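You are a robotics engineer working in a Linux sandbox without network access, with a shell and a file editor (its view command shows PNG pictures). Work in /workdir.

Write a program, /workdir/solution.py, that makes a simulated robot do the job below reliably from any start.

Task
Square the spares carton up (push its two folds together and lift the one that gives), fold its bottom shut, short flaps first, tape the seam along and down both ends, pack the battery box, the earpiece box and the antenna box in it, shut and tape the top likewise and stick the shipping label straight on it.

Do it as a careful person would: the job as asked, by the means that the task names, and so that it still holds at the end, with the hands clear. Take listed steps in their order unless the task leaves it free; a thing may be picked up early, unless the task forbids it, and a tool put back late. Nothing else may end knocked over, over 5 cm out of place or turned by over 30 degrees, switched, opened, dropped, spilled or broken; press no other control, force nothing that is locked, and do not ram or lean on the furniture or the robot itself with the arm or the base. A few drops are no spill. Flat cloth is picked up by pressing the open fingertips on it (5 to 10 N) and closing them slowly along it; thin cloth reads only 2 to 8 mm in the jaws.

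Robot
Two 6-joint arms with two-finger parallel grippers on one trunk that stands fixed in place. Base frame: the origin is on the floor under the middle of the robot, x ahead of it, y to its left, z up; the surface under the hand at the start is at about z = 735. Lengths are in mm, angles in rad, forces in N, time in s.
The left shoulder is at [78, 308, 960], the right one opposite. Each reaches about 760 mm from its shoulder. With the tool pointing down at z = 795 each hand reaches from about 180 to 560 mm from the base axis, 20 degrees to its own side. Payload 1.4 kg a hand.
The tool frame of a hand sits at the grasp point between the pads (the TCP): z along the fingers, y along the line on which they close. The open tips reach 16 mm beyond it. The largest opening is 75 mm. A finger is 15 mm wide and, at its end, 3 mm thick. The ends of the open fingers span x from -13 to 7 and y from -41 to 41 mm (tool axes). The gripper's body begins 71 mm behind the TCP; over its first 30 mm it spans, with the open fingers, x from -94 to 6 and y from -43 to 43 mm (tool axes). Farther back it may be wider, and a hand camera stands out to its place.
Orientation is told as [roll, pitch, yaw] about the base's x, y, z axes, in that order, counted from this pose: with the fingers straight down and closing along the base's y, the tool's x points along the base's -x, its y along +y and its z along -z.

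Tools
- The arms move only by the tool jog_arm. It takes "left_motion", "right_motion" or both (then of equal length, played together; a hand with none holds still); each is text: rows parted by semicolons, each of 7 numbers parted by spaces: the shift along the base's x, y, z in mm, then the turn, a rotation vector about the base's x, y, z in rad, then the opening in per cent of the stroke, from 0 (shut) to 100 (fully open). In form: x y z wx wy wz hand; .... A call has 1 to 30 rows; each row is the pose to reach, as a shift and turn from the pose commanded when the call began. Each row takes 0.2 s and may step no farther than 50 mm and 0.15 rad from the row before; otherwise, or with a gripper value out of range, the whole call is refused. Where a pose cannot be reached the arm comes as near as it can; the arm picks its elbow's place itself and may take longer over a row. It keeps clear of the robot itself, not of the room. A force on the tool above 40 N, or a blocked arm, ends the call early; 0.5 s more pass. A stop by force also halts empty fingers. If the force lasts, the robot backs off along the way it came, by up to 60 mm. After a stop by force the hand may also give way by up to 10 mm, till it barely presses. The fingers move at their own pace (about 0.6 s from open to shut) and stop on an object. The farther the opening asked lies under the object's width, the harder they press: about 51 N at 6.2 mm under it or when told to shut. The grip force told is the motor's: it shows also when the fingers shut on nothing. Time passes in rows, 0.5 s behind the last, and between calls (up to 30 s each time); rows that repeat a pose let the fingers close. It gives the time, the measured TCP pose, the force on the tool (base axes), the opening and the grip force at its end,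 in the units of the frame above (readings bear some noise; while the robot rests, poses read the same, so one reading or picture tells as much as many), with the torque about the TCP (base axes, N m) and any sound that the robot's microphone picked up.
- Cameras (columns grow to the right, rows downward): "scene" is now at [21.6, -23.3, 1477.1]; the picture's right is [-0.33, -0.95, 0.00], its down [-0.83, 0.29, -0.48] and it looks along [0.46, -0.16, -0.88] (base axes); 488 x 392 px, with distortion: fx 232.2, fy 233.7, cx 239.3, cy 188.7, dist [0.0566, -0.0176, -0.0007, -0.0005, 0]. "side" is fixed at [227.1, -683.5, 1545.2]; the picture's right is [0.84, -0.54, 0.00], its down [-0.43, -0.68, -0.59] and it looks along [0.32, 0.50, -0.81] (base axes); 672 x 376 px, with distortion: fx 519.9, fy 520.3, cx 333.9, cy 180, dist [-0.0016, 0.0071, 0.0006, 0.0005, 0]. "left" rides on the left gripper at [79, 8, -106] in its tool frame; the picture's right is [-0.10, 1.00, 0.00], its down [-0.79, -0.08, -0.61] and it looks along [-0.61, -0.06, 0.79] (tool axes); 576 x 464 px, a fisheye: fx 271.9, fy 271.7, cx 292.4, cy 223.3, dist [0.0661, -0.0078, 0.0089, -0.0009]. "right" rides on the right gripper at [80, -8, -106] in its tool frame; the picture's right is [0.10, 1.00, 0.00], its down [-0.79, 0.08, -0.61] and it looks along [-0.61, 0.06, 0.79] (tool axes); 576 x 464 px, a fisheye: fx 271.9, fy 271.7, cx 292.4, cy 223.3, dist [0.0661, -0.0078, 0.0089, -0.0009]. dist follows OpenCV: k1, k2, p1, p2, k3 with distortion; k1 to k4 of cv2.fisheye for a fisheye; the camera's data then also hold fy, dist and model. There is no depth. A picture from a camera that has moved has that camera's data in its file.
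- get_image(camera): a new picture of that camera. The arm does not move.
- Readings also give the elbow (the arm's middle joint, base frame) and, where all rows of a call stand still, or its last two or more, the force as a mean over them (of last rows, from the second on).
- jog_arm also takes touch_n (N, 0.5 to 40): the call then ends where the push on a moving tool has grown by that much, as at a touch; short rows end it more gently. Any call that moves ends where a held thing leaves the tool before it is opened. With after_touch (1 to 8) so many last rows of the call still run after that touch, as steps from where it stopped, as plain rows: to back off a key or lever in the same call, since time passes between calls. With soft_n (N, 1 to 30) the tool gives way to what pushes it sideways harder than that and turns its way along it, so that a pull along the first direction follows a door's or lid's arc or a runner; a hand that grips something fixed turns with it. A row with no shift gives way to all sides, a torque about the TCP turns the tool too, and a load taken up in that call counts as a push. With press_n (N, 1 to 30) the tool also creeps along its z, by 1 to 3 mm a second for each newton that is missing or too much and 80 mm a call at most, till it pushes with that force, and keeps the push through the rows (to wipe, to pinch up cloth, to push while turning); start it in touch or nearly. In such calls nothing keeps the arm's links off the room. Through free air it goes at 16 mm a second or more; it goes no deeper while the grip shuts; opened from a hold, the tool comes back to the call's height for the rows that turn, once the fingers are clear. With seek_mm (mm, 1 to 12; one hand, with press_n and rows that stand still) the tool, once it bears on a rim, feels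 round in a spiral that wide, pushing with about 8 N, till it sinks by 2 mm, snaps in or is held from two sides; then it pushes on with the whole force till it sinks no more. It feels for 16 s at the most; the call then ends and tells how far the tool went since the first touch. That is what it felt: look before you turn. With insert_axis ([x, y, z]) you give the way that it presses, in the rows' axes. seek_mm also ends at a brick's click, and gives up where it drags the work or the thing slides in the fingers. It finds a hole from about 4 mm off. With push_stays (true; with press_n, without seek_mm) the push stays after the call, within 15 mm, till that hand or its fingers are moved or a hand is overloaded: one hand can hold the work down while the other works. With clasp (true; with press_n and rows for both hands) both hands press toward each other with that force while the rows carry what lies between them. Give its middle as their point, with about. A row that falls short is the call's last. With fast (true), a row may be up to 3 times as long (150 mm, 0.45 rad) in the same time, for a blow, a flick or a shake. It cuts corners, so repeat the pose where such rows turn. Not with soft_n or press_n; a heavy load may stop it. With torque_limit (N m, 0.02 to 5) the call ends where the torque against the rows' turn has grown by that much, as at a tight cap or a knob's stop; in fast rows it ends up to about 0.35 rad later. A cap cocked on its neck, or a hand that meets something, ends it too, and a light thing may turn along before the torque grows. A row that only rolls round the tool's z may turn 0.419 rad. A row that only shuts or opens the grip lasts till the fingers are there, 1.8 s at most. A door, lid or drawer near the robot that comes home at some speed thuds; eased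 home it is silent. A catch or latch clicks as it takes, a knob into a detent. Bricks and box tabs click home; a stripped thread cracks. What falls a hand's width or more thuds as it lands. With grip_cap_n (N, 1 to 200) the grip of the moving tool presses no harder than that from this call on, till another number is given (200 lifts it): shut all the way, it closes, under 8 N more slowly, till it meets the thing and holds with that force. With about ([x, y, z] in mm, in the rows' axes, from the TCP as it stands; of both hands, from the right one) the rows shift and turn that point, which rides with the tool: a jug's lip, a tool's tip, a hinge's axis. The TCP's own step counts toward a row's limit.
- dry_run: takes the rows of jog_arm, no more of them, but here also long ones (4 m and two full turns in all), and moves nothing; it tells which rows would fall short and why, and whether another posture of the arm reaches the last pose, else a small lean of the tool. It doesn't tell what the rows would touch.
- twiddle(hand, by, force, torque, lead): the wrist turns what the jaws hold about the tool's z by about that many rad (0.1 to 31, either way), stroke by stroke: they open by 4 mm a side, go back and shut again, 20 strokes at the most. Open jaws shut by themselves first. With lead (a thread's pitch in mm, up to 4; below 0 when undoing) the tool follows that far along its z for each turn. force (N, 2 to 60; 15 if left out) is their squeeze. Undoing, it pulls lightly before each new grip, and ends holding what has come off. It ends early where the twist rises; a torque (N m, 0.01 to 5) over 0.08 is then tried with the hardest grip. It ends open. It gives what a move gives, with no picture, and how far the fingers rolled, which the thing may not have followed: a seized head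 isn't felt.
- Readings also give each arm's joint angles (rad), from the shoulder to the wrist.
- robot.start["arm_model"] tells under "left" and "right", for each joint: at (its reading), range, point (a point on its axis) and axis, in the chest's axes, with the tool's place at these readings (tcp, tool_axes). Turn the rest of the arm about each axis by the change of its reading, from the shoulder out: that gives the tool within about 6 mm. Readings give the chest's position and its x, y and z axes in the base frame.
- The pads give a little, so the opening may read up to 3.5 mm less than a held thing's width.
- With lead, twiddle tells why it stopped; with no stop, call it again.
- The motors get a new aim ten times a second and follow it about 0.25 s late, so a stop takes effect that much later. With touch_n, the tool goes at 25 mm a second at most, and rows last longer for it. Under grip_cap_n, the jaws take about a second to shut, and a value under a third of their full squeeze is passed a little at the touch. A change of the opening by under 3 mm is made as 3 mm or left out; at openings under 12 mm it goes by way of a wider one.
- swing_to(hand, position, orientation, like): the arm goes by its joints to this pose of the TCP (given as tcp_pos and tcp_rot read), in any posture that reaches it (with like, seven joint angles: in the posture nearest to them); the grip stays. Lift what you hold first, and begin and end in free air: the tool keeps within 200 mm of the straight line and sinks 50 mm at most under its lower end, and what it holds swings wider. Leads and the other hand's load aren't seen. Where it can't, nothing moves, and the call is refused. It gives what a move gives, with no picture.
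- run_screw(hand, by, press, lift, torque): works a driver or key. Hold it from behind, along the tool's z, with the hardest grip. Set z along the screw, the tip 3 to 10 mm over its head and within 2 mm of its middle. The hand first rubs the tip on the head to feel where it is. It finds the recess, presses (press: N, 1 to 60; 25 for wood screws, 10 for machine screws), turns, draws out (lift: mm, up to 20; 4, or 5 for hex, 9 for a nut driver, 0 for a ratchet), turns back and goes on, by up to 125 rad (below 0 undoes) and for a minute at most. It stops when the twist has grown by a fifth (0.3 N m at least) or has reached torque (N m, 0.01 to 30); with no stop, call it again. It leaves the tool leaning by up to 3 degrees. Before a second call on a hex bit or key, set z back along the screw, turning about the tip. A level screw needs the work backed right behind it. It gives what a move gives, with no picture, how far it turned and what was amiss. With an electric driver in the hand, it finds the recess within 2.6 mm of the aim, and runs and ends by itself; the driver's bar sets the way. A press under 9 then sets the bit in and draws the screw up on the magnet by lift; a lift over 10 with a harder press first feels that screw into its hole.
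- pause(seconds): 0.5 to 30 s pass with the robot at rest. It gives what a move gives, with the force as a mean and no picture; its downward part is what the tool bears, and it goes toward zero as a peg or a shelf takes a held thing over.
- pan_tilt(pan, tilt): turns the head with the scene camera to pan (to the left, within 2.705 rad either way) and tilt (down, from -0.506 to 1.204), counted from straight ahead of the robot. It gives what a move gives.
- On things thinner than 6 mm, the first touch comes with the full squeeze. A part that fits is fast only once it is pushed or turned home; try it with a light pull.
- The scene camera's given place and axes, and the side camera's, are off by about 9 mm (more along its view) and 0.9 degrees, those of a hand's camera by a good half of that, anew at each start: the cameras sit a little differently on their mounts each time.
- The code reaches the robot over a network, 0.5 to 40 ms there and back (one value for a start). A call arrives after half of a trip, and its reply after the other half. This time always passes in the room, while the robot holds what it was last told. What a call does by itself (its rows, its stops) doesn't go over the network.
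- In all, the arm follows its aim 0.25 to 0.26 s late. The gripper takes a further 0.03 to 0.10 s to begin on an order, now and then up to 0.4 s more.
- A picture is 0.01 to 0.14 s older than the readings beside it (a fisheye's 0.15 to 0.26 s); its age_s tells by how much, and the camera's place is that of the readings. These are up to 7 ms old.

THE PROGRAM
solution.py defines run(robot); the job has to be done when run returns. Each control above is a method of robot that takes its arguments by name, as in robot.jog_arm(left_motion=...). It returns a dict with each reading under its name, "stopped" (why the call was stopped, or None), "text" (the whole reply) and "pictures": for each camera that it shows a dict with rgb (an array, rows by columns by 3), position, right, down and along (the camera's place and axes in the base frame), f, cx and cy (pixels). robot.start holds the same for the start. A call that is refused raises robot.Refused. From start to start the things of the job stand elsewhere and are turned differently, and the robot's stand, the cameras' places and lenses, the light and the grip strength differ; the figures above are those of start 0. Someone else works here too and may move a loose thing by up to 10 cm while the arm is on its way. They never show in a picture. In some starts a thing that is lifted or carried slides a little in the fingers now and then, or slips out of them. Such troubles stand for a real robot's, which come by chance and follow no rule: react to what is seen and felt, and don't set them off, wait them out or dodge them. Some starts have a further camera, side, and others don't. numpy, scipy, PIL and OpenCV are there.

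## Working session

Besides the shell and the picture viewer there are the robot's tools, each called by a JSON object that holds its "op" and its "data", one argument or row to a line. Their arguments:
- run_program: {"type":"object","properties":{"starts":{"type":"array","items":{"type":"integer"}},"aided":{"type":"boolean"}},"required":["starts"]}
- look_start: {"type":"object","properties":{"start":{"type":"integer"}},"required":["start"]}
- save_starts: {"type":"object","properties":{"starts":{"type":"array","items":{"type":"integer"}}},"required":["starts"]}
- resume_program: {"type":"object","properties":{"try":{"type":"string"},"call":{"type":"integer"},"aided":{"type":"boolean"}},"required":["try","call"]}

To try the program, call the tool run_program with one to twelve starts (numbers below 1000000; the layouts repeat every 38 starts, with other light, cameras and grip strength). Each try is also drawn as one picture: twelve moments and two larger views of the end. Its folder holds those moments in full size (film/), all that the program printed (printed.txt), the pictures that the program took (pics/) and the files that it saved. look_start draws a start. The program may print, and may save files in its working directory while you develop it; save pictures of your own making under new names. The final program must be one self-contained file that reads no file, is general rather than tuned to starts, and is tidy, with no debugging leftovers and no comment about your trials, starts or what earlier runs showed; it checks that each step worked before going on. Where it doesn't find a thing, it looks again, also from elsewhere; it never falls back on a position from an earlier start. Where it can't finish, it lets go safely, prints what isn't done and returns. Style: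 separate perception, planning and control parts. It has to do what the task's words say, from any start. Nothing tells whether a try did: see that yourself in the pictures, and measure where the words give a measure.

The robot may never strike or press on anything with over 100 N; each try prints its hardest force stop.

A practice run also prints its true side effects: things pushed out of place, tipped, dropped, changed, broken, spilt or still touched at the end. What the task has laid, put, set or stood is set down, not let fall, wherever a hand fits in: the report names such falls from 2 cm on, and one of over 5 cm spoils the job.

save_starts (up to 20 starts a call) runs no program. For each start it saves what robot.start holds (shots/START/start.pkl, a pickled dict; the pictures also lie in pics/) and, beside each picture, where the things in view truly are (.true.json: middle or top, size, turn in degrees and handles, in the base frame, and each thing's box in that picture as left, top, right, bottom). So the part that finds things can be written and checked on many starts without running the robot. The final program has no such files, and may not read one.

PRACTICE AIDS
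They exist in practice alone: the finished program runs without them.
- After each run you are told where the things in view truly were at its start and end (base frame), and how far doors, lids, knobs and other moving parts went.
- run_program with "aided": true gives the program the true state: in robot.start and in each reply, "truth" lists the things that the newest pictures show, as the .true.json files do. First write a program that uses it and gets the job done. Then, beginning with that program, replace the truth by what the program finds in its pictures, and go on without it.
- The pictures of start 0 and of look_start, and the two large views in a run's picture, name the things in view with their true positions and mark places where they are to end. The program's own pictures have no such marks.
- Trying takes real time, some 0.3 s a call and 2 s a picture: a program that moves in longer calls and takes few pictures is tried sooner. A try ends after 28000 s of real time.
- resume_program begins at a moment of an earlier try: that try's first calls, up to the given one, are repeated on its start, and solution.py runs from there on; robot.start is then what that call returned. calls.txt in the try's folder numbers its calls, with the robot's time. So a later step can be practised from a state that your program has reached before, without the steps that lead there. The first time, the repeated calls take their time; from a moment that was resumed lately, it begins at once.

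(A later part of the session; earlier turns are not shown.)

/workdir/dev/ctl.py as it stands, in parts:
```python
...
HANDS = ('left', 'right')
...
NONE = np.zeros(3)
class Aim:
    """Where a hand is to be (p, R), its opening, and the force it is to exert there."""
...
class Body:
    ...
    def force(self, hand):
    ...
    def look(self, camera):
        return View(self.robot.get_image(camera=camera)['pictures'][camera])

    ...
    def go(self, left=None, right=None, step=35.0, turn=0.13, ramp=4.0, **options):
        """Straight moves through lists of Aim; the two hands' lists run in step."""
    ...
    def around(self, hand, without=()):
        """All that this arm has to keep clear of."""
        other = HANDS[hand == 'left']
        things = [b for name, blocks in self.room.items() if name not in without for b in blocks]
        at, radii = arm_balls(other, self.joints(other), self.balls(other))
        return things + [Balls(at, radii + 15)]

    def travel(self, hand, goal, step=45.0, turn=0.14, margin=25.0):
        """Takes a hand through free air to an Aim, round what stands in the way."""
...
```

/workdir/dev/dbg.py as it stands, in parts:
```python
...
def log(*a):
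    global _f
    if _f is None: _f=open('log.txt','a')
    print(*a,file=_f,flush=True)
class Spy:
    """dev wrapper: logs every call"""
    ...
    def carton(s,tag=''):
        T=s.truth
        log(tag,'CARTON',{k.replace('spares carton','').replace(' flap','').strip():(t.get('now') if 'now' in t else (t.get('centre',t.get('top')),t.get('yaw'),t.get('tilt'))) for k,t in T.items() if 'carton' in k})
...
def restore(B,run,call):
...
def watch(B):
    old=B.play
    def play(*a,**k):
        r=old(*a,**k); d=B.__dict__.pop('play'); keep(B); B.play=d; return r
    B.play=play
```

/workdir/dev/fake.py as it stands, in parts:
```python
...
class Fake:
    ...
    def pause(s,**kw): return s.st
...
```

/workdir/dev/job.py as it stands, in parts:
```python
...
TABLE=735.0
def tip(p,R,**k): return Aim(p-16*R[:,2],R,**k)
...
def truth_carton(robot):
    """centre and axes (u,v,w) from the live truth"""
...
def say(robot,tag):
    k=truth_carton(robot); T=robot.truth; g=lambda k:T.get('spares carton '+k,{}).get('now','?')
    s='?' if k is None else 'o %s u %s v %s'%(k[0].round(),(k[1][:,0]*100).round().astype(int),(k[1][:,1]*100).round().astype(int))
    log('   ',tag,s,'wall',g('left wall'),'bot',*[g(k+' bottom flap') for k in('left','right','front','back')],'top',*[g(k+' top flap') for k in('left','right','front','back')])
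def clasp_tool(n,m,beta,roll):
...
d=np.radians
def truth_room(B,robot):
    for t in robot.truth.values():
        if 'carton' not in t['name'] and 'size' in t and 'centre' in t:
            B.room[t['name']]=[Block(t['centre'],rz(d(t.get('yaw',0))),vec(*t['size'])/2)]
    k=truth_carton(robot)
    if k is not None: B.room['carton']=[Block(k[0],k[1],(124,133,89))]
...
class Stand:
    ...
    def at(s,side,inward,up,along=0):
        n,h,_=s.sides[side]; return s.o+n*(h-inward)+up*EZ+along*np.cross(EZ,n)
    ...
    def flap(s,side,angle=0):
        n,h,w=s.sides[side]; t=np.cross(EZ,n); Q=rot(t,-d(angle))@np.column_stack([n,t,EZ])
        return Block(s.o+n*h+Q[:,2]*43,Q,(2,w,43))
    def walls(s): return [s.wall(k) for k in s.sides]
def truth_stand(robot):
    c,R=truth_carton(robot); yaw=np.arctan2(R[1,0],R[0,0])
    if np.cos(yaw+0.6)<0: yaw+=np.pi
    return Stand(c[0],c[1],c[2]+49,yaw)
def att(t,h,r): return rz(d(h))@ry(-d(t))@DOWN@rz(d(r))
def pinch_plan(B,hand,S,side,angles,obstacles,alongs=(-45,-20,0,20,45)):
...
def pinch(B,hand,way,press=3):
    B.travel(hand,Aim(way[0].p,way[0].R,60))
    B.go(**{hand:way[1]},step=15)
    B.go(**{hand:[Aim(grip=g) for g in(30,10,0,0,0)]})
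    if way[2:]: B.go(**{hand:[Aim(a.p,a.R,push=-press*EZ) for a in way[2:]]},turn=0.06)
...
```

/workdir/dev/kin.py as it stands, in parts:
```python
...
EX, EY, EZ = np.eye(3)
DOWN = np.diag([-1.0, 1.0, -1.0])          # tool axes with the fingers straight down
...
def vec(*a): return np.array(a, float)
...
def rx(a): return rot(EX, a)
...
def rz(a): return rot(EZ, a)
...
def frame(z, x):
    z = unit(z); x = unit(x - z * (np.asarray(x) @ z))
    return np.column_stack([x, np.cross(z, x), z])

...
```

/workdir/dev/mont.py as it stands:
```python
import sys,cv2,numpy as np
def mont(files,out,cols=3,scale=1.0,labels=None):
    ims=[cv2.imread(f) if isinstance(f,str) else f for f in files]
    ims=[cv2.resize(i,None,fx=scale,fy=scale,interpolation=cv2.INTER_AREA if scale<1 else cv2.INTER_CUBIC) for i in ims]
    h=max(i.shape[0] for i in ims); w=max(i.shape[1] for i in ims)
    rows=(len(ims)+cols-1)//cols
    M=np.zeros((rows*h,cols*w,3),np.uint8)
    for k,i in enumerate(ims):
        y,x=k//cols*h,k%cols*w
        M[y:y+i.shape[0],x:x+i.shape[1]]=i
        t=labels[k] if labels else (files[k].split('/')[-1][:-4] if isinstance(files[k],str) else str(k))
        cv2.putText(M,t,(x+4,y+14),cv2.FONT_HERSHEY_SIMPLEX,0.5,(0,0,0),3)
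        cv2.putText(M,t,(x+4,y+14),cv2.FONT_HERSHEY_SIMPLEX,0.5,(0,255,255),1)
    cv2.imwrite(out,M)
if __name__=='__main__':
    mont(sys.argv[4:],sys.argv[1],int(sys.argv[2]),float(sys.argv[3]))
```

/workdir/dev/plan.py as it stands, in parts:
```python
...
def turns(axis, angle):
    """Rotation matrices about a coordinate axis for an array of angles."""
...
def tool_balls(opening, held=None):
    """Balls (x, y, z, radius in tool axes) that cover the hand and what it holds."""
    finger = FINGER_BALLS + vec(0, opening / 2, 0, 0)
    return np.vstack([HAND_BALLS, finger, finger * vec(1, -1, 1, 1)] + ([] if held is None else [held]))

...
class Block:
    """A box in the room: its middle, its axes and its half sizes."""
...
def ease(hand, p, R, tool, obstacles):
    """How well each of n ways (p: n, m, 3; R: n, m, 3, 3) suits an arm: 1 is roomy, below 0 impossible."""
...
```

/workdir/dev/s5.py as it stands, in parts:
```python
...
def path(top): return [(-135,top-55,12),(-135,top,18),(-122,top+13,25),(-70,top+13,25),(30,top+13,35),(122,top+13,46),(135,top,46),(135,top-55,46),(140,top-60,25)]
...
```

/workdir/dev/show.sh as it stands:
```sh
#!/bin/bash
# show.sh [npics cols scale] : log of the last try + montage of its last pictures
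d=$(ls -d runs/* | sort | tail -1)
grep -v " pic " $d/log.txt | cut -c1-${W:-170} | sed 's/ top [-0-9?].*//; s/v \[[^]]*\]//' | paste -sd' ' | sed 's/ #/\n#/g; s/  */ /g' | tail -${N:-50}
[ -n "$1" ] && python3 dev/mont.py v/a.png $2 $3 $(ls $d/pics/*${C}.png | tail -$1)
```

```bash
cd /workdir; W=190 C=side dev/show.sh 2 2 0.9
```

```text
restore err 0.19999999999998863
#93 t116 R [ 401 -380 1019] F[ 5 -2 3] w0.0 pinch left l+ (30, -60, 1) 0.23 (t60 h-5 r-0)
#94 t120 L [ 468 -63 1035] F[-4 7 -4] w45.3 
#95 t121 L [468 -63 992] F[ 1 -2 2] w45.3 
#96 t123 L [468 -62 991] F[0 0 0] w2.8 
#97 t124 L [468 -56 990] F[ 4 -4 6] w2.8 pinched o [ 491. -150. 874.] u [100 -8 0] wall 90.0 bot 1.2 54.7 -1.3 -0.2 push right s+ (t60 h0 r0) 0.48
#99 t128 R [ 577 -161 1052] F[-6 -2 -2] w0.0 
#100 t130 R [ 564 -157 985] F[2 0 1] w0.0 (35, 55) o [ 490. -150. 874.] u [100 -9 0] wall 90.0 bot 1.2 54.7 -1.3 -0.2 [-0.3 -0.2 0.5]
#102 t131 R [ 555 -154 958] F[4 0 2] w0.0 (60, 0) o [ 486. -150. 871.] u [100 -9 0] wall 86.9 bot 1.2 68.7 -1.3 -2.2 [-3.1 -0.1 -1.5]
#104 t133 R [ 583 -148 944] F[-2 -1 5] w0.0 (42, -42) o [ 486. -149. 871.] u [100 -9 0] wall 87.0 bot 1.2 71.1 -1.3 -2.2 [-0. 0.3 -6. ]
#106 t134 R [ 603 -150 940] F[-6 -3 8] w0.0 (22, -55) o [ 494. -150. 871.] u [100 -9 0] wall 92.7 bot 1.2 69.0 -1.4 -2.1 [ 4. 0.9 -8.2]
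#108 t137 R [ 518 -154 1047] F[-5 -2 -4] w0.0 free o [ 477. -156. 872.] u [ 99 -12 0] wall 86.2 bot 1.2 54.7 -1.4 -2.2 push right s- (t60 h15 r0) 0.65
#110 t141 R [ 320 -141 1049] F[-1 -2 -1] w0.0 
#111 t143 R [ 331 -140 991] F[0 0 1] w0.0 (-25, 60) o [ 477. -156. 872.] u [ 99 -11 0] wall 86.2 bot 1.2 54.7 -1.4 -1.9 [-0.8 -0.3 0.3]
#113 t145 R [ 370 -144 977] F[-6 -1 -1] w0.0 (25, 60) o [ 506. -146. 875.] u [100 -5 0] wall 96.1 bot 7.2 54.7 -5.5 -0.2 [ 2.1 -0.4 0.8]
#115 t146 R [ 387 -148 953] F[-5 -1 1] w0.0 (48, 40) o [ 526. -130. 876.] u [100 0 2] wall 99.1 bot 6.4 55.0 -10.1 -0.2 [ 5.7 0.9 -1. ]
#117 t147 R [ 408 -147 931] F[-8 -2 7] w0.0 (60, 0) o [ 544. -112. 875.] u [100 6 3] wall 102.5 bot 1.5 55.4 -15.6 -1.6 [10.2 2.8 -6.9]
#119 t149 R [ 418 -140 928] F[-6 -3 10] w0.0 (42, -42) o [ 556. -108. 875.] u [100 5 3] wall 111.2 bot 1.5 42.8 -17.3 -1.8 [ 5.6 2.4 -8.5]
#121 t150 R [ 379 -144 878] F[-2 -3 3] w0.0 (22, -55) o [ 523. -134. 874.] u [100 -3 2] wall 99.6 bot 1.4 42.1 -6.3 -1.8 [ 0.8 0.1 -0.8]
#123 t153 R [ 434 -151 1044] F[-1 0 -2] w0.0 free o [ 508. -135. 873.] u [100 -4 1] wall 91.5 bot -0.2 42.1 -6.1 -1.6
#126 t156 R [ 400 -380 1020] F[-1 0 0] w0.0 
#127 t158 L [468 -79 989] F[-1 3 3] w2.8 long o [ 505. -158. 871.] u [100 -7 0] wall 97.0 bot -0.2 43.0 -6.1 9.5 [ 3.7 -6.3 -2.9 1126.8 1131.5 1044.2]
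#129 t159 L [467 -99 992] F[-1 -1 6] w2.8 long o [ 508. -173. 873.] u [100 -9 0] wall 101.8 bot -0.8 44.1 -9.1 14.1 [ 6.5 -13.1 -1.8 2331.5 1962.1 2647.3]
```

View /workdir/v/a.png

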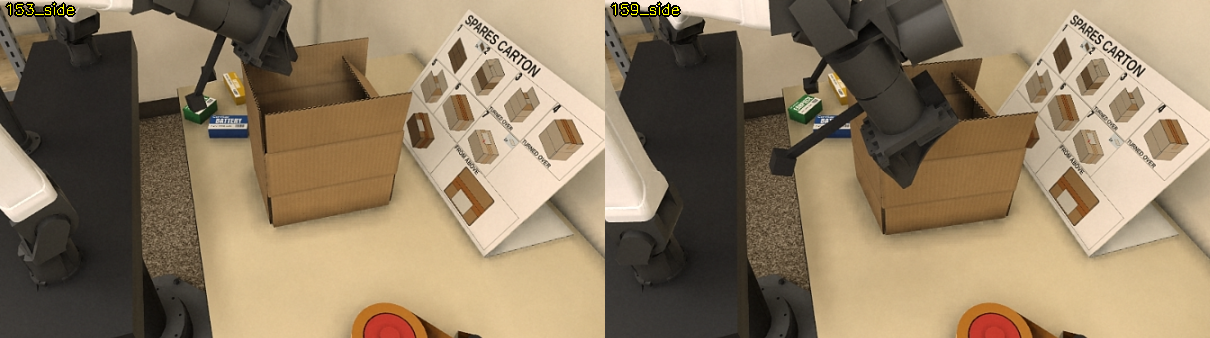

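```bash
cd /workdir; cat > solution.py <<'E'
import sys
sys.path.insert(0,'/workdir/dev')
from job import *
def run(robot):
    robot=Spy(robot); B=Body(robot); restore(B,'030',91); watch(B)
    B.look('scene'); truth_room(B,robot); S=truth_stand(robot)
    B.room['carton']=S.walls()+[S.flap(k) for k in S.sides]
    B.travel('left',Aim(vec(350,250,1020),att(30,0,0),0))
    R=att(32,-5,0); P=lambda f,r=62:S.at('s+',r*np.sin(d(f)),r*np.cos(d(f))-2)
    ang=lambda:robot.truth['spares carton right bottom flap']['now']
    B.travel('right',tip(S.at('s+',35,100),att(42,-5,0),grip=0))
    B.go(right=tip(P(45),R))
    def press(fs):
        nonlocal S
        for f in fs:
            B.go(right=tip(P(f),R,push=-3*EZ),step=10); B.look('scene'); B.look('right'); S=truth_stand(robot); log('f',f,ang(),S.o.round(),B.force('right'))
    def free(f):
        B.go(right=[tip(P(g),R,push=NONE) for g in range(f,30,-20)],step=40); B.look('scene'); log('free',ang())
        robot.pause(seconds=5); B.look('scene'); log('later',ang())
    press((70,90,105)); free(90)
    press((70,90,105)); robot.pause(seconds=20); free(90)
    press((80,105,120,135,150)); B.look('side'); free(135)
E
python3 dev/fake.py 030 91 2>&1 | tail -1
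```

```text
fake ok
```

{"op": "resume_program", "data": {
  "try": "030_start14",
  "call": 91,
  "aided": true
}}

```text
start 14: the program ran to its end; ended at 174 s after 51 calls; force stops 0; side effects: none; picture: runs/034_start14/film.png
truly, at the start (base frame, mm): spares carton middle [450.0, -95.0, 737.0], turned -90.0 degrees; battery box middle [361.0, 78.0, 749.0], turned -26.0 degrees; spares carton inside top [405.0, -95.0, 823.0], turned -90.0 degrees; earpiece box middle [301.0, 179.0, 751.0], turned 46.0 degrees; antenna box middle [401.0, 253.0, 748.0], turned -83.0 degrees; shipping label middle [600.0, 150.0, 810.0], turned -90.0 degrees; spares carton front bottom flap middle [356.0, -95.0, 737.0], turned to 0.0 degrees (shut 90.0, open 0.0); spares carton left bottom flap middle [360.0, -60.0, 744.0], turned to 0.0 degrees (shut 90.0, open 0.0); spares carton back bottom flap middle [356.0, -265.0, 747.0], turned to 0.0 degrees (shut 90.0, open 0.0); spares carton left wall middle [450.0, -60.0, 744.0], turned to 2.0 degrees (shut 90.0, open 0.0); spares carton right bottom flap middle [360.0, -300.0, 740.0], turned to -0.0 degrees (shut 90.0, open 0.0); spares carton back wall middle [450.0, -265.0, 747.0], turned to 178.0 degrees (shut 90.0, open 0.0); spares carton right wall middle [450.0, -300.0, 740.0], turned to 2.0 degrees (shut 90.0, open 0.0); label feeder middle [626.0, 150.0, 772.0], turned -90.0 degrees; spares carton left top flap middle [540.0, -60.0, 744.0], turned to 0.0 degrees (shut 90.0, open 0.0); spares carton front top flap middle [544.0, -95.0, 737.0], turned to 0.0 degrees (shut 90.0, open 0.0)
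truly, at the end (base frame, mm): spares carton middle [488.0, -243.0, 871.0], turned -6.0 degrees; battery box middle [359.0, 93.0, 749.0], turned -15.0 degrees; spares carton inside top [497.0, -156.0, 916.0], turned -6.0 degrees; earpiece box middle [301.0, 179.0, 751.0], turned 46.0 degrees; antenna box middle [401.0, 253.0, 748.0], turned -83.0 degrees; shipping label middle [600.0, 150.0, 810.0], turned -90.0 degrees; spares carton right bottom flap middle [576.0, -165.0, 926.0], turned to 80.0 degrees (shut 90.0, open 0.0); spares carton back bottom flap middle [506.0, -72.0, 965.0], turned to 2.3 degrees (shut 90.0, open 0.0); spares carton front bottom flap middle [488.0, -244.0, 965.0], turned to -1.3 degrees (shut 90.0, open 0.0); spares carton right wall middle [618.0, -169.0, 871.0], turned to 90.1 degrees (shut 90.0, open 0.0); spares carton back wall middle [506.0, -70.0, 871.0], turned to 89.9 degrees (shut 90.0, open 0.0); spares carton left bottom flap middle [377.0, -143.0, 961.0], turned to 1.2 degrees (shut 90.0, open 0.0); spares carton right top flap middle [618.0, -169.0, 782.0], turned to -0.0 degrees (shut 90.0, open 0.0); spares carton left wall middle [376.0, -143.0, 871.0], turned to 90.1 degrees (shut 90.0, open 0.0); spares carton back top flap middle [506.0, -71.0, 778.0], turned to 1.0 degrees (shut 90.0, open 0.0); spares carton front top flap middle [488.0, -242.0, 778.0], turned to 0.7 degrees (shut 90.0, open 0.0)
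truly, parts that move: spares carton front bottom flap turns from 90 (shut) to 0 (open) degrees: 0 at the start, -1.4 to 0 on the way, -1.3 at the end; spares carton left bottom flap turns from 90 (shut) to 0 (open) degrees: 0 at the start, 0 to 1.2 on the way, 1.2 at the end; spares carton back bottom flap turns from 90 (shut) to 0 (open) degrees: 0 at the start, 0 to 2.3 on the way, 2.3 at the end; spares carton left wall turns from 90 (shut) to 0 (open) degrees: 2 at the start, 2 to 90.7 on the way, 90.1 at the end; spares carton right bottom flap turns from 90 (shut) to 0 (open) degrees: -0 at the start, -0 to 150.6 on the way, 80 at the end; spares carton back wall turns from 90 (shut) to 0 (open) degrees: 178 at the start, 89.3 to 178 on the way, 89.9 at the end; spares carton right wall turns from 90 (shut) to 0 (open) degrees: 2 at the start, 2 to 90.7 on the way, 90.1 at the end; spares carton left top flap turns from 90 (shut) to 0 (open) degrees: 0 at the start, 0 to 1.3 on the way, 1.3 at the end
```

```bash
cd /workdir; W=190 dev/show.sh; d=$(ls -d runs/*|tail -1); python3 dev/mont.py v/a.png 2 0.9 $d/pics/*side.png $(ls $d/pics/*right.png | tail -1)
```

```text
restore err 0.19999999999998863
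#93 t117 L [ 350 249 1020] F[-3 1 -4] w0.0 
#94 t118 R [ 566 -157 1033] F[-8 -4 -4] w0.0 
#95 t119 R [ 561 -156 977] F[3 2 1] w0.0 
#96 t120 R [ 548 -156 949] F[6 1 3] w0.0 f 70 84.6 [ 488. -152. 920.] [-0.9 -0.1 -1.7]
#99 t122 R [ 546 -157 932] F[3 1 3] w0.0 f 90 99.5 [ 488. -152. 920.] [-1.5 -0. -2.2]
#102 t123 R [ 547 -156 922] F[-2 -1 4] w0.0 f 105 108.3 [ 488. -152. 920.] [-0.3 0.2 -4.1]
#105 t124 R [ 552 -157 973] F[-9 -3 -3] w0.0 free 61.4
#107 t130 pause {'seconds': 5} later 61.4
#109 t131 R [ 544 -156 947] F[10 4 3] w0.0 f 70 86.3 [ 486. -152. 920.] [-1.2 -0.2 -1.3]
#112 t132 R [ 542 -156 930] F[-1 -3 2] w0.0 f 90 101.1 [ 486. -152. 920.] [-1.5 -0.1 -1.8]
#115 t133 R [ 543 -157 920] F[6 2 3] w0.0 f 105 110.2 [ 486. -152. 920.] [-0.4 0.1 -3.7]
#118 t154 pause {'seconds': 20} 
#119 t155 R [ 552 -156 971] F[-10 -3 -3] w0.0 free 66.1
#121 t161 pause {'seconds': 5} later 66.1
#123 t162 R [ 540 -157 937] F[-6 -2 -1] w0.0 f 80 94.7 [ 484. -154. 920.] [-0.9 -0.2 -1.3]
#126 t163 R [ 540 -157 914] F[2 1 4] w0.0 f 105 114.2 [ 484. -154. 920.] [-0.4 -0.1 -2.3]
#129 t164 R [ 543 -159 904] F[-2 -1 4] w0.0 f 120 122.3 [ 484. -154. 920.] [ 0.7 0.1 -4.2]
#132 t165 R [ 550 -159 889] F[-8 -2 3] w0.0 f 135 137.5 [ 484. -154. 920.] [ 0.9 0.2 -4. ]
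#135 t166 R [ 557 -160 874] F[-1 0 2] w0.0 f 150 150.6 [ 484. -154. 920.] [ 1. 0. -3.2]
#139 t168 R [ 561 -160 984] F[-7 -1 -3] w0.0 free 80.0
#141 t174 pause {'seconds': 5} later 80.0
```

View /workdir/v/a.png

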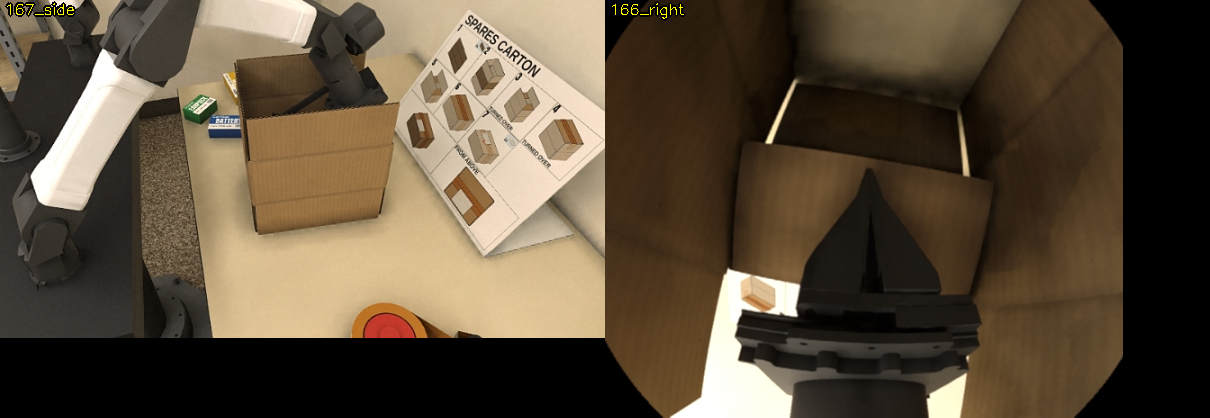

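```bash
cd /workdir
cat runs/022*/solution.py; cat runs/015*/solution.py | head -40; grep -v pic runs/022*/log.txt | head -30 | cut -c1-150
```

```text
import sys
sys.path.insert(0,'/workdir/dev')
from dbg import *
from ctl import *
def run(robot):
    robot=Spy(robot); B=Body(robot); restore(B,'015',21); watch(B)
    c=vec(448,-94,735); a=np.radians(-90); u=vec(np.cos(a),np.sin(a),0); v=np.cross(EZ,u)
    tip=lambda p,R,**k: Aim(p-16*R[:,2],R,**k)
    Bh=c+120*u; A=c-120*u
    def way(th,f,down=0,off=0):
        t=np.radians(th); d=np.cos(t)*u+np.sin(t)*EZ; n=np.sin(t)*u-np.cos(t)*EZ
        R=frame(-u*0.35+v*0.3-EZ,-v)
        p=Bh+170*d+10*u-EZ*20 if th<100 else Bh+150*d+4*n
        return tip(p+off*u,R,push=-f*n-down*EZ)
    RL=frame(-EZ+1.5*u,-v)
    B.go(left=tip(A-3*u+EZ*3,RL,push=2*u-3*EZ),turn=0.07); robot.brief('inclined')
    for th in(100,110,118):
        B.go(right=way(th,2),step=10); robot.brief(th); log(B.force('left'),B.force('right'))
    B.look('side')
    B.go(right=way(120,1,3),step=10); robot.brief(120); log(B.force('left'),B.force('right'))
    B.go(left=[Aim(push=NONE),Aim(B.aim['left'].p-u*40+EZ*30),Aim(B.aim['left'].p-u*120+EZ*200)],step=15); robot.brief('left off')
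    for th in(130,140,150,160):
        B.go(right=way(th,1,3),step=10); robot.brief(th); log(B.force('right'))
    B.look('side')
    for th in range(150,60,-10):
        B.go(right=way(th,0),step=10); robot.brief(th); log(B.force('right'))
    B.robot.pause(seconds=10.0); robot.brief('later')
    B.look('side');B.look('scene')
import sys
sys.path.insert(0,'/workdir/dev')
from dbg import *
from ctl import *
def run(robot):
    robot=Spy(robot); B=Body(robot); restore(B,'014',15); watch(B)
    c=vec(450,-95,735); a=np.radians(-90); u=vec(np.cos(a),np.sin(a),0); v=np.cross(EZ,u)
    tip=lambda p,R,**k: Aim(p-16*R[:,2],R,**k)
    Bh=c+120*u
    R0=B.aim['right'].R
    def at(th,f,low,lean=0):
        t=np.radians(th)
        R=frame(-u*lean+v*(0.05+0.25*min(th,90)/90)-EZ,-v)
        B.go(left=Aim(push=f*u-3*EZ),right=tip(Bh+170*(np.cos(t)*u+np.sin(t)*EZ)+(4+low*0.3)*u-EZ*low,R,push=-f*u),step=10,ramp=3)
        robot.brief(th); log(B.force('left'),B.force('right'))
    for th,f,low,lean in((22,14,8,0),(32,8,10,0),(45,5,14,.1),(60,3,18,.2),(75,2,20,.3),(90,2,20,.3)): at(th,f,low,lean)
    B.look('side');B.look('scene')
    for th in (80,70,60,50,40): at(th,0,20,.3)
    B.look('side');B.look('scene')
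restore err 0.2999999999999545
#22 t26   L [448  40 745] F[1 1 1] w0.0  
    inclined carton [448.0, -92.0, 738.0] -90.0 1 wall 87.4 87.4 bot LRFB [0.0, -0.0, 0.1, 0.0] top [0.0, -0.0, 0.0, 0.0]
#23 t28   R [ 443 -196  899] F[-6 -2 -1] w0.0  
    100 carton [448.0, -92.0, 739.0] -90.0 1 wall 100.2 100.2 bot LRFB [0.0, -0.0, 0.1, 0.0] top [0.0, -0.0, 0.1, 0.0]
[-0.4 -1.  -1.7] [ 0.2  2.  -0.8]
#24 t29   R [ 444 -171  894] F[-1 -2  1] w0.0  
    110 carton [447.0, -92.0, 739.0] -90.0 1 wall 110.7 110.7 bot LRFB [0.0, -0.0, 0.1, 0.0] top [0.0, -0.0, 0.1, 0.0]
[-0.4 -1.  -1.7] [ 0.3  1.9 -1.4]
#25 t30   R [ 444 -152  886] F[ 0 -2  2] w0.0  
    118 carton [447.0, -92.0, 739.0] -90.0 1 wall 118.7 118.7 bot LRFB [0.0, -0.0, 0.1, 0.0] top [0.5, -0.0, 0.3, 0.0]
[-0.4 -1.  -1.7] [ 0.2  1.9 -2.1]
#27 t31   R [ 440 -155  876] F[-5 -3  1] w0.0  
    120 carton [447.0, -93.0, 739.0] -90.0 1 wall 119.8 119.8 bot LRFB [0.0, -0.0, 0.1, 0.0] top [1.7, -0.0, 0.4, 0.0]
[-0.5 -0.9 -1.7] [-0.1  1.9 -2.3]
#28 t35   L [446 164 943] F[-6 -2 -1] w0.0  
    left off carton [447.0, -93.0, 738.0] -90.0 1 wall 119.7 119.7 bot LRFB [0.0, -0.0, 0.1, 0.0] top [1.7, -0.0, 0.4, 0.0]
#29 t36   R [ 438 -132  859] F[ 0 -2  1] w0.0  
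    130 carton [448.0, -91.0, 738.0] -90.0 1 wall 131.1 131.1 bot LRFB [0.0, -0.0, 0.1, 0.0] top [1.4, -0.0, 0.5, 0.0]
[ 0.1  1.1 -1.7]
#30 t37   R [ 437 -124  852] F[-5 -6 10] w0.0  
    140 carton [447.0, -92.0, 738.0] -91.0 1 wall 135.0 135.0 bot LRFB [0.3, -0.0, 0.3, 0.0] top [4.1, -0.0, 0.5, 0.0]
[ 1.9  5.3 -8.7]
#31 t38   R [ 437 -122  850] F[ -8 -12  19] w0.0  
    150 carton [447.0, -91.0, 738.0] -91.0 1 wall 135.0 135.0 bot LRFB [2.1, -0.0, 0.3, 0.0] top [4.6, -0.0, 0.5, 0.0]
[  5.3  10.8 -19.9]
#32 t40   R [ 436 -120  844] F[ -7 -15  31] w0.0  
    160 carton [448.0, -91.0, 738.0] -91.0 1 wall 135.0 135.0 bot LRFB [2.1, -0.0, 0.3, 0.0] top [5.0, -0.0, 0.5, 0.0]
[  8.1  14.9 -30.1]
#34 t41   R [ 438 -121  851] F[-6 -9 15] w0.0  
```

```bash
cd /workdir; cat >> dev/job.py <<'E'
TIPPING=((0,-20,0,0,0),(10,-12,.1,0,.5),(25,-8,.35,2,.5),(40,-6,.6,5,.7),(55,-5,.85,8,1),(65,-4,1,8,1),(65,-3,1,0,0),(73,-2,1,0,0),(81,-1,1,0,-.3),(89,-1,1,0,-.5))
def tipping_plan(B,c,yaw0,goal,yaw1,far=133,hands=HANDS):
    """c: middle of the lying carton's walls; far: from there to its far end"""
    p0=vec(c[0],c[1],TABLE)+rz(yaw0)@EY*far; p1=vec(goal[0],goal[1],TABLE)-rz(yaw1)@EY*89
    par=[(s,t,roll) for s in(-60,-40,-20,0,20,40) for t in range(-60,61,10) for roll in(1,-1)]
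    P=[];Rs=[]
    for s,t,roll in par:
        z=np.cos(d(t))*EY-np.sin(d(t))*EX; R0=frame(z,roll*np.cross(EZ,z))
        def pose(a,f,k,dz,ft):
            C=rz(yaw0+(yaw1-yaw0)*k)@rx(-d(a))
            return p0+(p1-p0)*k+dz*EZ+C@(vec(s,-48-far,176)+rx(d(f))@vec(0,-66,0)),C@rx(d(ft))@R0
        p,R=pose(0,0,0,0,-20); out=[(p-rz(yaw0)@vec(0,50,0)+8*EZ,R),(p,R)]+[pose(a,f,k,dz,f) for a,f,k,dz,_ in TIPPING]
        out.append((out[-1][0]+55*EZ,out[-1][1]))
        P.append([o[0] for o in out]); Rs.append([o[1] for o in out])
    P,Rs=np.array(P),np.array(Rs); body=[Block(c,rz(yaw0),(124,133,89))]
    best=(-9,)
    for hand in hands:
        sc=np.minimum(ease(hand,P,Rs,tool_balls(10),[b for k,v in B.room.items() if k!='carton' for b in v]),ease(hand,P[:,1:2],Rs[:,1:2],HAND_BALLS,body)+0.3)
        i=sc.argmax(); log('tipping',hand,par[i],'%.2f'%sc[i])
        if sc[i]>best[0]: best=sc[i],hand,P[i],Rs[i]
    return best[1:]
def tip_up(robot,B,hand,P,R):
    go=lambda w,**k:B.go(**{hand:w},**k)
    B.travel(hand,Aim(P[0],R[0],70)); go(Aim(P[1]),step=15)
    go([Aim(grip=25)]*3+[Aim(P[1]+(P[2]-P[1])*k,R[2],g) for k,g in((.25,18),(.5,12),(.75,6),(1,0),(1,0),(1,0))])
    B.look('scene'); say(robot,'pinched')
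    for i in range(3,len(P)-1):
        go(Aim(P[i],R[i],push=TIPPING[i-2][4]*EZ),step=12,turn=0.05)
        B.look('scene'); say(robot,TIPPING[i-2][0])
    go([Aim(grip=g,push=NONE) for g in(8,16,24,32,40)]); go(Aim(P[-1]),step=15)
    B.look('scene'); say(robot,'stood')
E
cat > solution.py <<'E'
import sys
sys.path.insert(0,'/workdir/dev')
from job import *
def run(robot):
    robot=Spy(robot); B=Body(robot); restore(B,'022',29); watch(B)
    c=vec(448,-94,735); u=-EY; v=EX; Bh=c+120*u
    def way(th,f,down=0,off=0):
        t=np.radians(th); dd=np.cos(t)*u+np.sin(t)*EZ; n=np.sin(t)*u-np.cos(t)*EZ
        return tip(Bh+150*dd+4*n+off*u,frame(-u*0.35+v*0.3-EZ,-v),push=-f*n-down*EZ)
    B.go(right=way(133,1,3),step=10); robot.pause(seconds=30); B.look('scene'); say(robot,'held')
    B.go(right=[way(th,0) for th in range(130,60,-10)],step=10)
    B.go(right=Aim(B.aim['right'].p+vec(0,-40,40)))
    B.look('scene'); say(robot,'free'); truth_room(B,robot)
    c,R=truth_carton(robot)
    if c[2]<815 or c[0]>0 and abs(c[1]+87)>30: c=vec(449,-87,824); B.room['carton']=[Block(c,rz(d(-90)),(124,133,89))]
    hand,P,Rs=tipping_plan(B,c,d(-90),(465,-120),d(-35))
    B.travel('right',Aim(vec(350,-380,1020),att(30,0,0),0))
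    tip_up(robot,B,hand,P,Rs)
    B.look('side')
E
python3 dev/fake.py 022 29 2>&1 | tail -1; grep tipping /tmp/fk/log.txt
```

```text
fake ok
tipping left (-60, -50, 1) 0.67
tipping right (0, -40, -1) -0.43
```

{"op": "resume_program", "data": {
  "try": "022_start14",
  "call": 29,
  "aided": true
}}

```text
start 14: the program ran to its end; ended at 102 s after 33 calls; force stops 0; side effects: none; picture: runs/035_start14/film.png
truly, at the start (base frame, mm): spares carton middle [450.0, -95.0, 737.0], turned -90.0 degrees; battery box middle [361.0, 78.0, 749.0], turned -26.0 degrees; spares carton inside top [405.0, -95.0, 823.0], turned -90.0 degrees; earpiece box middle [301.0, 179.0, 751.0], turned 46.0 degrees; antenna box middle [401.0, 253.0, 748.0], turned -83.0 degrees; shipping label middle [600.0, 150.0, 810.0], turned -90.0 degrees; spares carton front bottom flap middle [356.0, -95.0, 737.0], turned to 0.0 degrees (shut 90.0, open 0.0); spares carton left bottom flap middle [360.0, -60.0, 744.0], turned to 0.0 degrees (shut 90.0, open 0.0); spares carton back bottom flap middle [356.0, -265.0, 747.0], turned to 0.0 degrees (shut 90.0, open 0.0); spares carton left wall middle [450.0, -60.0, 744.0], turned to 2.0 degrees (shut 90.0, open 0.0); spares carton right bottom flap middle [360.0, -300.0, 740.0], turned to -0.0 degrees (shut 90.0, open 0.0); spares carton back wall middle [450.0, -265.0, 747.0], turned to 178.0 degrees (shut 90.0, open 0.0); spares carton right wall middle [450.0, -300.0, 740.0], turned to 2.0 degrees (shut 90.0, open 0.0); label feeder middle [626.0, 150.0, 772.0], turned -90.0 degrees; spares carton left top flap middle [540.0, -60.0, 744.0], turned to 0.0 degrees (shut 90.0, open 0.0); spares carton front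 top flap middle [544.0, -95.0, 737.0], turned to 0.0 degrees (shut 90.0, open 0.0)
truly, at the end (base frame, mm): spares carton middle [396.0, -188.0, 871.0], turned -35.0 degrees; battery box middle [359.0, 92.0, 749.0], turned -17.0 degrees; spares carton inside top [446.0, -118.0, 916.0], turned -35.0 degrees; earpiece box middle [301.0, 179.0, 751.0], turned 46.0 degrees; antenna box middle [401.0, 253.0, 748.0], turned -83.0 degrees; shipping label middle [600.0, 150.0, 810.0], turned -90.0 degrees; spares carton back bottom flap middle [504.0, -53.0, 965.0], turned to 1.1 degrees (shut 90.0, open 0.0); spares carton left bottom flap middle [351.0, -50.0, 961.0], turned to 0.0 degrees (shut 90.0, open 0.0); spares carton back wall middle [505.0, -53.0, 871.0], turned to 93.4 degrees (shut 90.0, open 0.0); spares carton front bottom flap middle [396.0, -188.0, 965.0], turned to 0.3 degrees (shut 90.0, open 0.0); spares carton left wall middle [351.0, -50.0, 871.0], turned to 86.6 degrees (shut 90.0, open 0.0); spares carton right bottom flap middle [550.0, -191.0, 961.0], turned to -0.0 degrees (shut 90.0, open 0.0); spares carton right wall middle [550.0, -191.0, 871.0], turned to 86.6 degrees (shut 90.0, open 0.0); spares carton back top flap middle [505.0, -53.0, 778.0], turned to 0.2 degrees (shut 90.0, open 0.0); spares carton left top flap middle [352.0, -51.0, 782.0], turned to 1.3 degrees (shut 90.0, open 0.0); spares carton front top flap middle [397.0, -188.0, 778.0], turned to 1.5 degrees (shut 90.0, open 0.0)
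truly, parts that move: spares carton front bottom flap turns from 90 (shut) to 0 (open) degrees: 0 at the start, 0 to 0.3 on the way, 0.3 at the end; spares carton left bottom flap turns from 90 (shut) to 0 (open) degrees: 0 at the start, 0 to 0 on the way, 0 at the end; spares carton back bottom flap turns from 90 (shut) to 0 (open) degrees: 0 at the start, -9.2 to 3.3 on the way, 1.1 at the end; spares carton left wall turns from 90 (shut) to 0 (open) degrees: 2 at the start, 2 to 135 on the way, 86.6 at the end; spares carton right bottom flap turns from 90 (shut) to 0 (open) degrees: -0 at the start, -0 to -0 on the way, -0 at the end; spares carton back wall turns from 90 (shut) to 0 (open) degrees: 178 at the start, 45 to 178 on the way, 93.4 at the end; spares carton right wall turns from 90 (shut) to 0 (open) degrees: 2 at the start, 2 to 135 on the way, 86.6 at the end; spares carton left top flap turns from 90 (shut) to 0 (open) degrees: 0 at the start, 0 to 2.8 on the way, 1.3 at the end
```

```bash
cd /workdir; sed -i "s/; s\/v \\\\\[[^]]*\]\*\\\\\]\/\///" dev/show.sh; sed -i "s/log('   ',tag,s,'wall'/log('   ',tag,s,'w'/; s/s='?' if k is None else .*/s='?' if k is None else 'o %s yaw %.0f tip %.0f roll %.0f'%(k[0].round().astype(int),np.degrees(np.arctan2(k[1][1,0],k[1][0,0])),np.degrees(np.arctan2(-k[1][2,1],k[1][2,2])),np.degrees(k[1][2,0]))/" dev/job.py; W=190 dev/show.sh 2 2 0.9
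```

```text
restore err 0.10000000000002274
#30 t37 R [ 437 -127 854] F[-5 -4 2] w0.0 
#31 t68 pause {'seconds': 30} held o [448. -33. 802.] u [ -2 -100 -1] wall 135.0 bot 0.0 -0.0 0.3 0.0
#33 t72 R [ 445 -274 891] F[0 1 0] w0.0 
#34 t73 R [ 442 -314 925] F[-4 1 -2] w0.0 free o [449. -84. 824.] u [ 0 -100 0] wall 94.1 bot 0.0 -0.0 0.3 0.0 tipping left (-60, -50, 1) 0.67 tipping right (0, -40, -1) -0.46
#36 t74 R [ 351 -380 1019] F[-2 1 -2] w0.0 
#37 t80 L [286 -22 920] F[0 2 3] w52.0 
#38 t82 L [334 -24 911] F[-2 2 2] w52.0 
#39 t84 L [340 -25 939] F[ 0 0 -1] w2.8 pinched o [443. -83. 833.] u [ 1 -100 0] wall 93.5 bot 0.0 -0.0 0.3 -9.2
#41 t86 L [353 -54 967] F[ 0 2 -1] w2.8 10 o [448. -99. 851.] u [ 11 -99 0] wall 91.4 bot 0.0 -0.0 0.3 -4.7
#43 t88 L [ 369 -111 1009] F[-1 3 -4] w2.8 25 o [ 442. -138. 873.] u [ 35 -94 0] wall 87.5 bot 0.0 -0.0 0.3 -3.5
#45 t90 L [ 386 -137 1039] F[-3 5 -3] w2.8 40 o [ 433. -167. 890.] u [ 54 -84 -1] wall 87.4 bot 0.0 -0.0 0.3 -2.7
#47 t92 L [ 398 -129 1049] F[ 0 -1 -1] w2.8 55 o [ 425. -174. 897.] u [ 73 -69 0] wall 87.4 bot 0.0 -0.0 0.3 -2.7
#49 t93 L [ 400 -108 1045] F[ 3 -4 2] w2.8 65 o [ 421. -165. 896.] u [ 82 -58 1] wall 87.2 bot 0.0 -0.0 0.3 -2.6
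#51 t94 L [ 399 -108 1040] F[ 2 -3 4] w2.8 65 o [ 422. -164. 894.] u [ 82 -57 0] wall 87.6 bot 0.0 -0.0 0.3 -0.6
#53 t96 L [ 423 -73 1028] F[ 4 -6 4] w2.8 73 o [ 435. -145. 889.] u [ 82 -57 1] wall 87.3 bot 0.0 -0.0 0.3 1.6
#55 t97 L [ 447 -43 1010] F[ 6 -3 4] w2.8 81 o [ 449. -128. 881.] u [ 82 -57 1] wall 86.5 bot 0.0 -0.0 0.3 3.3
#57 t98 L [462 -18 991] F[ 3 -4 6] w2.8 89 o [ 450. -120. 872.] u [ 82 -58 1] wall 86.6 bot 0.0 -0.0 0.3 1.4
#59 t100 L [463 -17 986] F[ 0 0 -1] w29.4 
#60 t101 L [ 464 -16 1036] F[-6 3 -3] w29.4 stood o [ 450. -120. 871.] u [ 82 -58 0] wall 86.6 bot 0.0 -0.0 0.3 1.1
```

View /workdir/v/a.png

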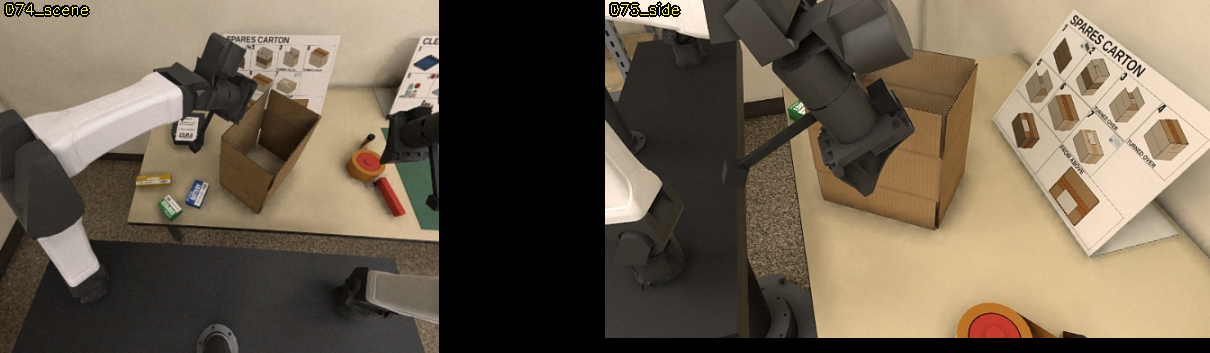

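```bash
cd /workdir
cat >> dev/job.py <<'E'
def fold_plan(B,hand,S,side,way,share,obstacles,alongs=(0,),tilts0=(20,35,50,60,70),tilts1=(10,20,30,40,50,60),lean=None):
    """way: (inward, up); the tilt goes from a first to a last value as share tells"""
    n=S.sides[side][0]
    g=np.array([(a,t0,t1,h,r) for a in alongs for t0 in tilts0 for t1 in tilts1 if t1<=t0 for h in range(-120,121,15) for r in(-90,-60,-30,0,30,60,90)],float)
    tilt=d(g[:,1:2]+(g[:,2:3]-g[:,1:2])*np.array(share))
    R=turns(2,d(g[:,3:4]))@turns(1,-tilt)@DOWN@turns(2,d(g[:,4:5]))
    T=np.array([S.at(side,*w) for w in way])+g[:,0,None,None]*np.cross(EZ,n)
    P=T-16*R[...,2]
    sc=ease(hand,P,R,tool_balls(0),obstacles)
    if lean is not None: sc=np.minimum(sc,lean(R[...,2]@n/-R[...,2,2]))
    i=sc.argmax(); log('fold',hand,side,g[i],'%.2f'%sc[i])
    return [Aim(p,r,0,NONE) for p,r in zip(P[i],R[i])]
def walk(robot,B,hand,way,tags,every=1):
    for i,(a,t) in enumerate(zip(way,tags)):
        B.go(**{hand:a},step=12,turn=0.08)
        if i%every==every-1 or i==len(way)-1: B.look('scene'); say(robot,t); log(B.force(hand))
def see(robot,B,angles={}):
    B.look('scene'); S=truth_stand(robot); B.room['carton']=S.walls()+[S.flap(k,angles.get(k,0)) for k in S.sides]; return S
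E
cat > solution.py <<'E'
import sys
sys.path.insert(0,'/workdir/dev')
from job import *
def run(robot):
    robot=Spy(robot); B=Body(robot); restore(B,'035',60); watch(B)
    S=see(robot,B)
    B.travel('left',Aim(vec(330,200,1020),att(30,-20,0),0))
    way=[(-30,120),(-30,62),(0,60),(30,50),(52,28),(63,0),(58,-25),(45,-45)]
    W=fold_plan(B,'right',S,'s+',way,(0,0,0,.2,.5,.8,1,1),B.around('right',['carton'])+[f(k) for k in('l-','l+','s-') for f in(S.flap,S.wall)],lean=lambda k:(k[:,1]-0.6)*2)
    B.travel('right',W[0]); walk(robot,B,'right',W[1:],way[1:])
    robot.pause(seconds=15)
    B.go(right=W[-2:3:-1]+[Aim(W[4].p+90*EZ,W[2].R)],step=20)
    A={'s+':80}; S=see(robot,B,A); say(robot,'free')
    pinch(B,'right',pinch_plan(B,'right',S,'l-',(0,),B.around('right',['carton'])+[S.flap(k) for k in('s-','l+')],alongs=(30,50,70)))
    B.go(right=Aim(push=-2*EZ))
    S=see(robot,B,A); say(robot,'pinched')
    way=[(-30,120),(-22,62),(22,62),(50,38),(63,0),(58,-25),(45,-45)]
    W=fold_plan(B,'left',S,'s-',way,(0,0,0,.4,.8,1,1),B.around('left',['carton'])+[f(k) for k in('l-','l+') for f in(S.flap,S.wall)],lean=lambda k:(k[:,-1]+0.65)*3)
    B.travel('left',W[0]); walk(robot,B,'left',W[1:],way[1:])
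    robot.pause(seconds=15); B.look('side')
    B.go(left=W[-2:2:-1]+[Aim(W[3].p+90*EZ,W[2].R)],step=20)
    A={'s+':80,'s-':80}; S=see(robot,B,A); say(robot,'free')
    way=[(-30,120),(-22,62),(0,62),(15,62),(30,58),(50,38),(63,2)]
    W=fold_plan(B,'left',S,'l+',way,(0,0,0,0,.2,.5,1),B.around('left',['carton'])+[S.flap('l-')],alongs=(0,20,40))
    B.travel('left',W[0]); walk(robot,B,'left',W[1:],way[1:])
    B.look('side')
E
time python3 dev/fake.py 035 60 2>&1 | tail -1; grep "^fold\|^pinch" /tmp/fk/log.txt
```

```text
fake ok
fold right s+ [  0.  60.  20. -30.   0.] 1.00
pinch right l- (70, 30, -1) 0.74 (t30 h-35 r0)
fold left s- [  0.  50.  20. -60. -30.] 0.66
fold left l+ [  0.  60.  50. -60. -60.] 1.65
real	0m4.615s
user	0m4.280s
sys	0m0.356s
```

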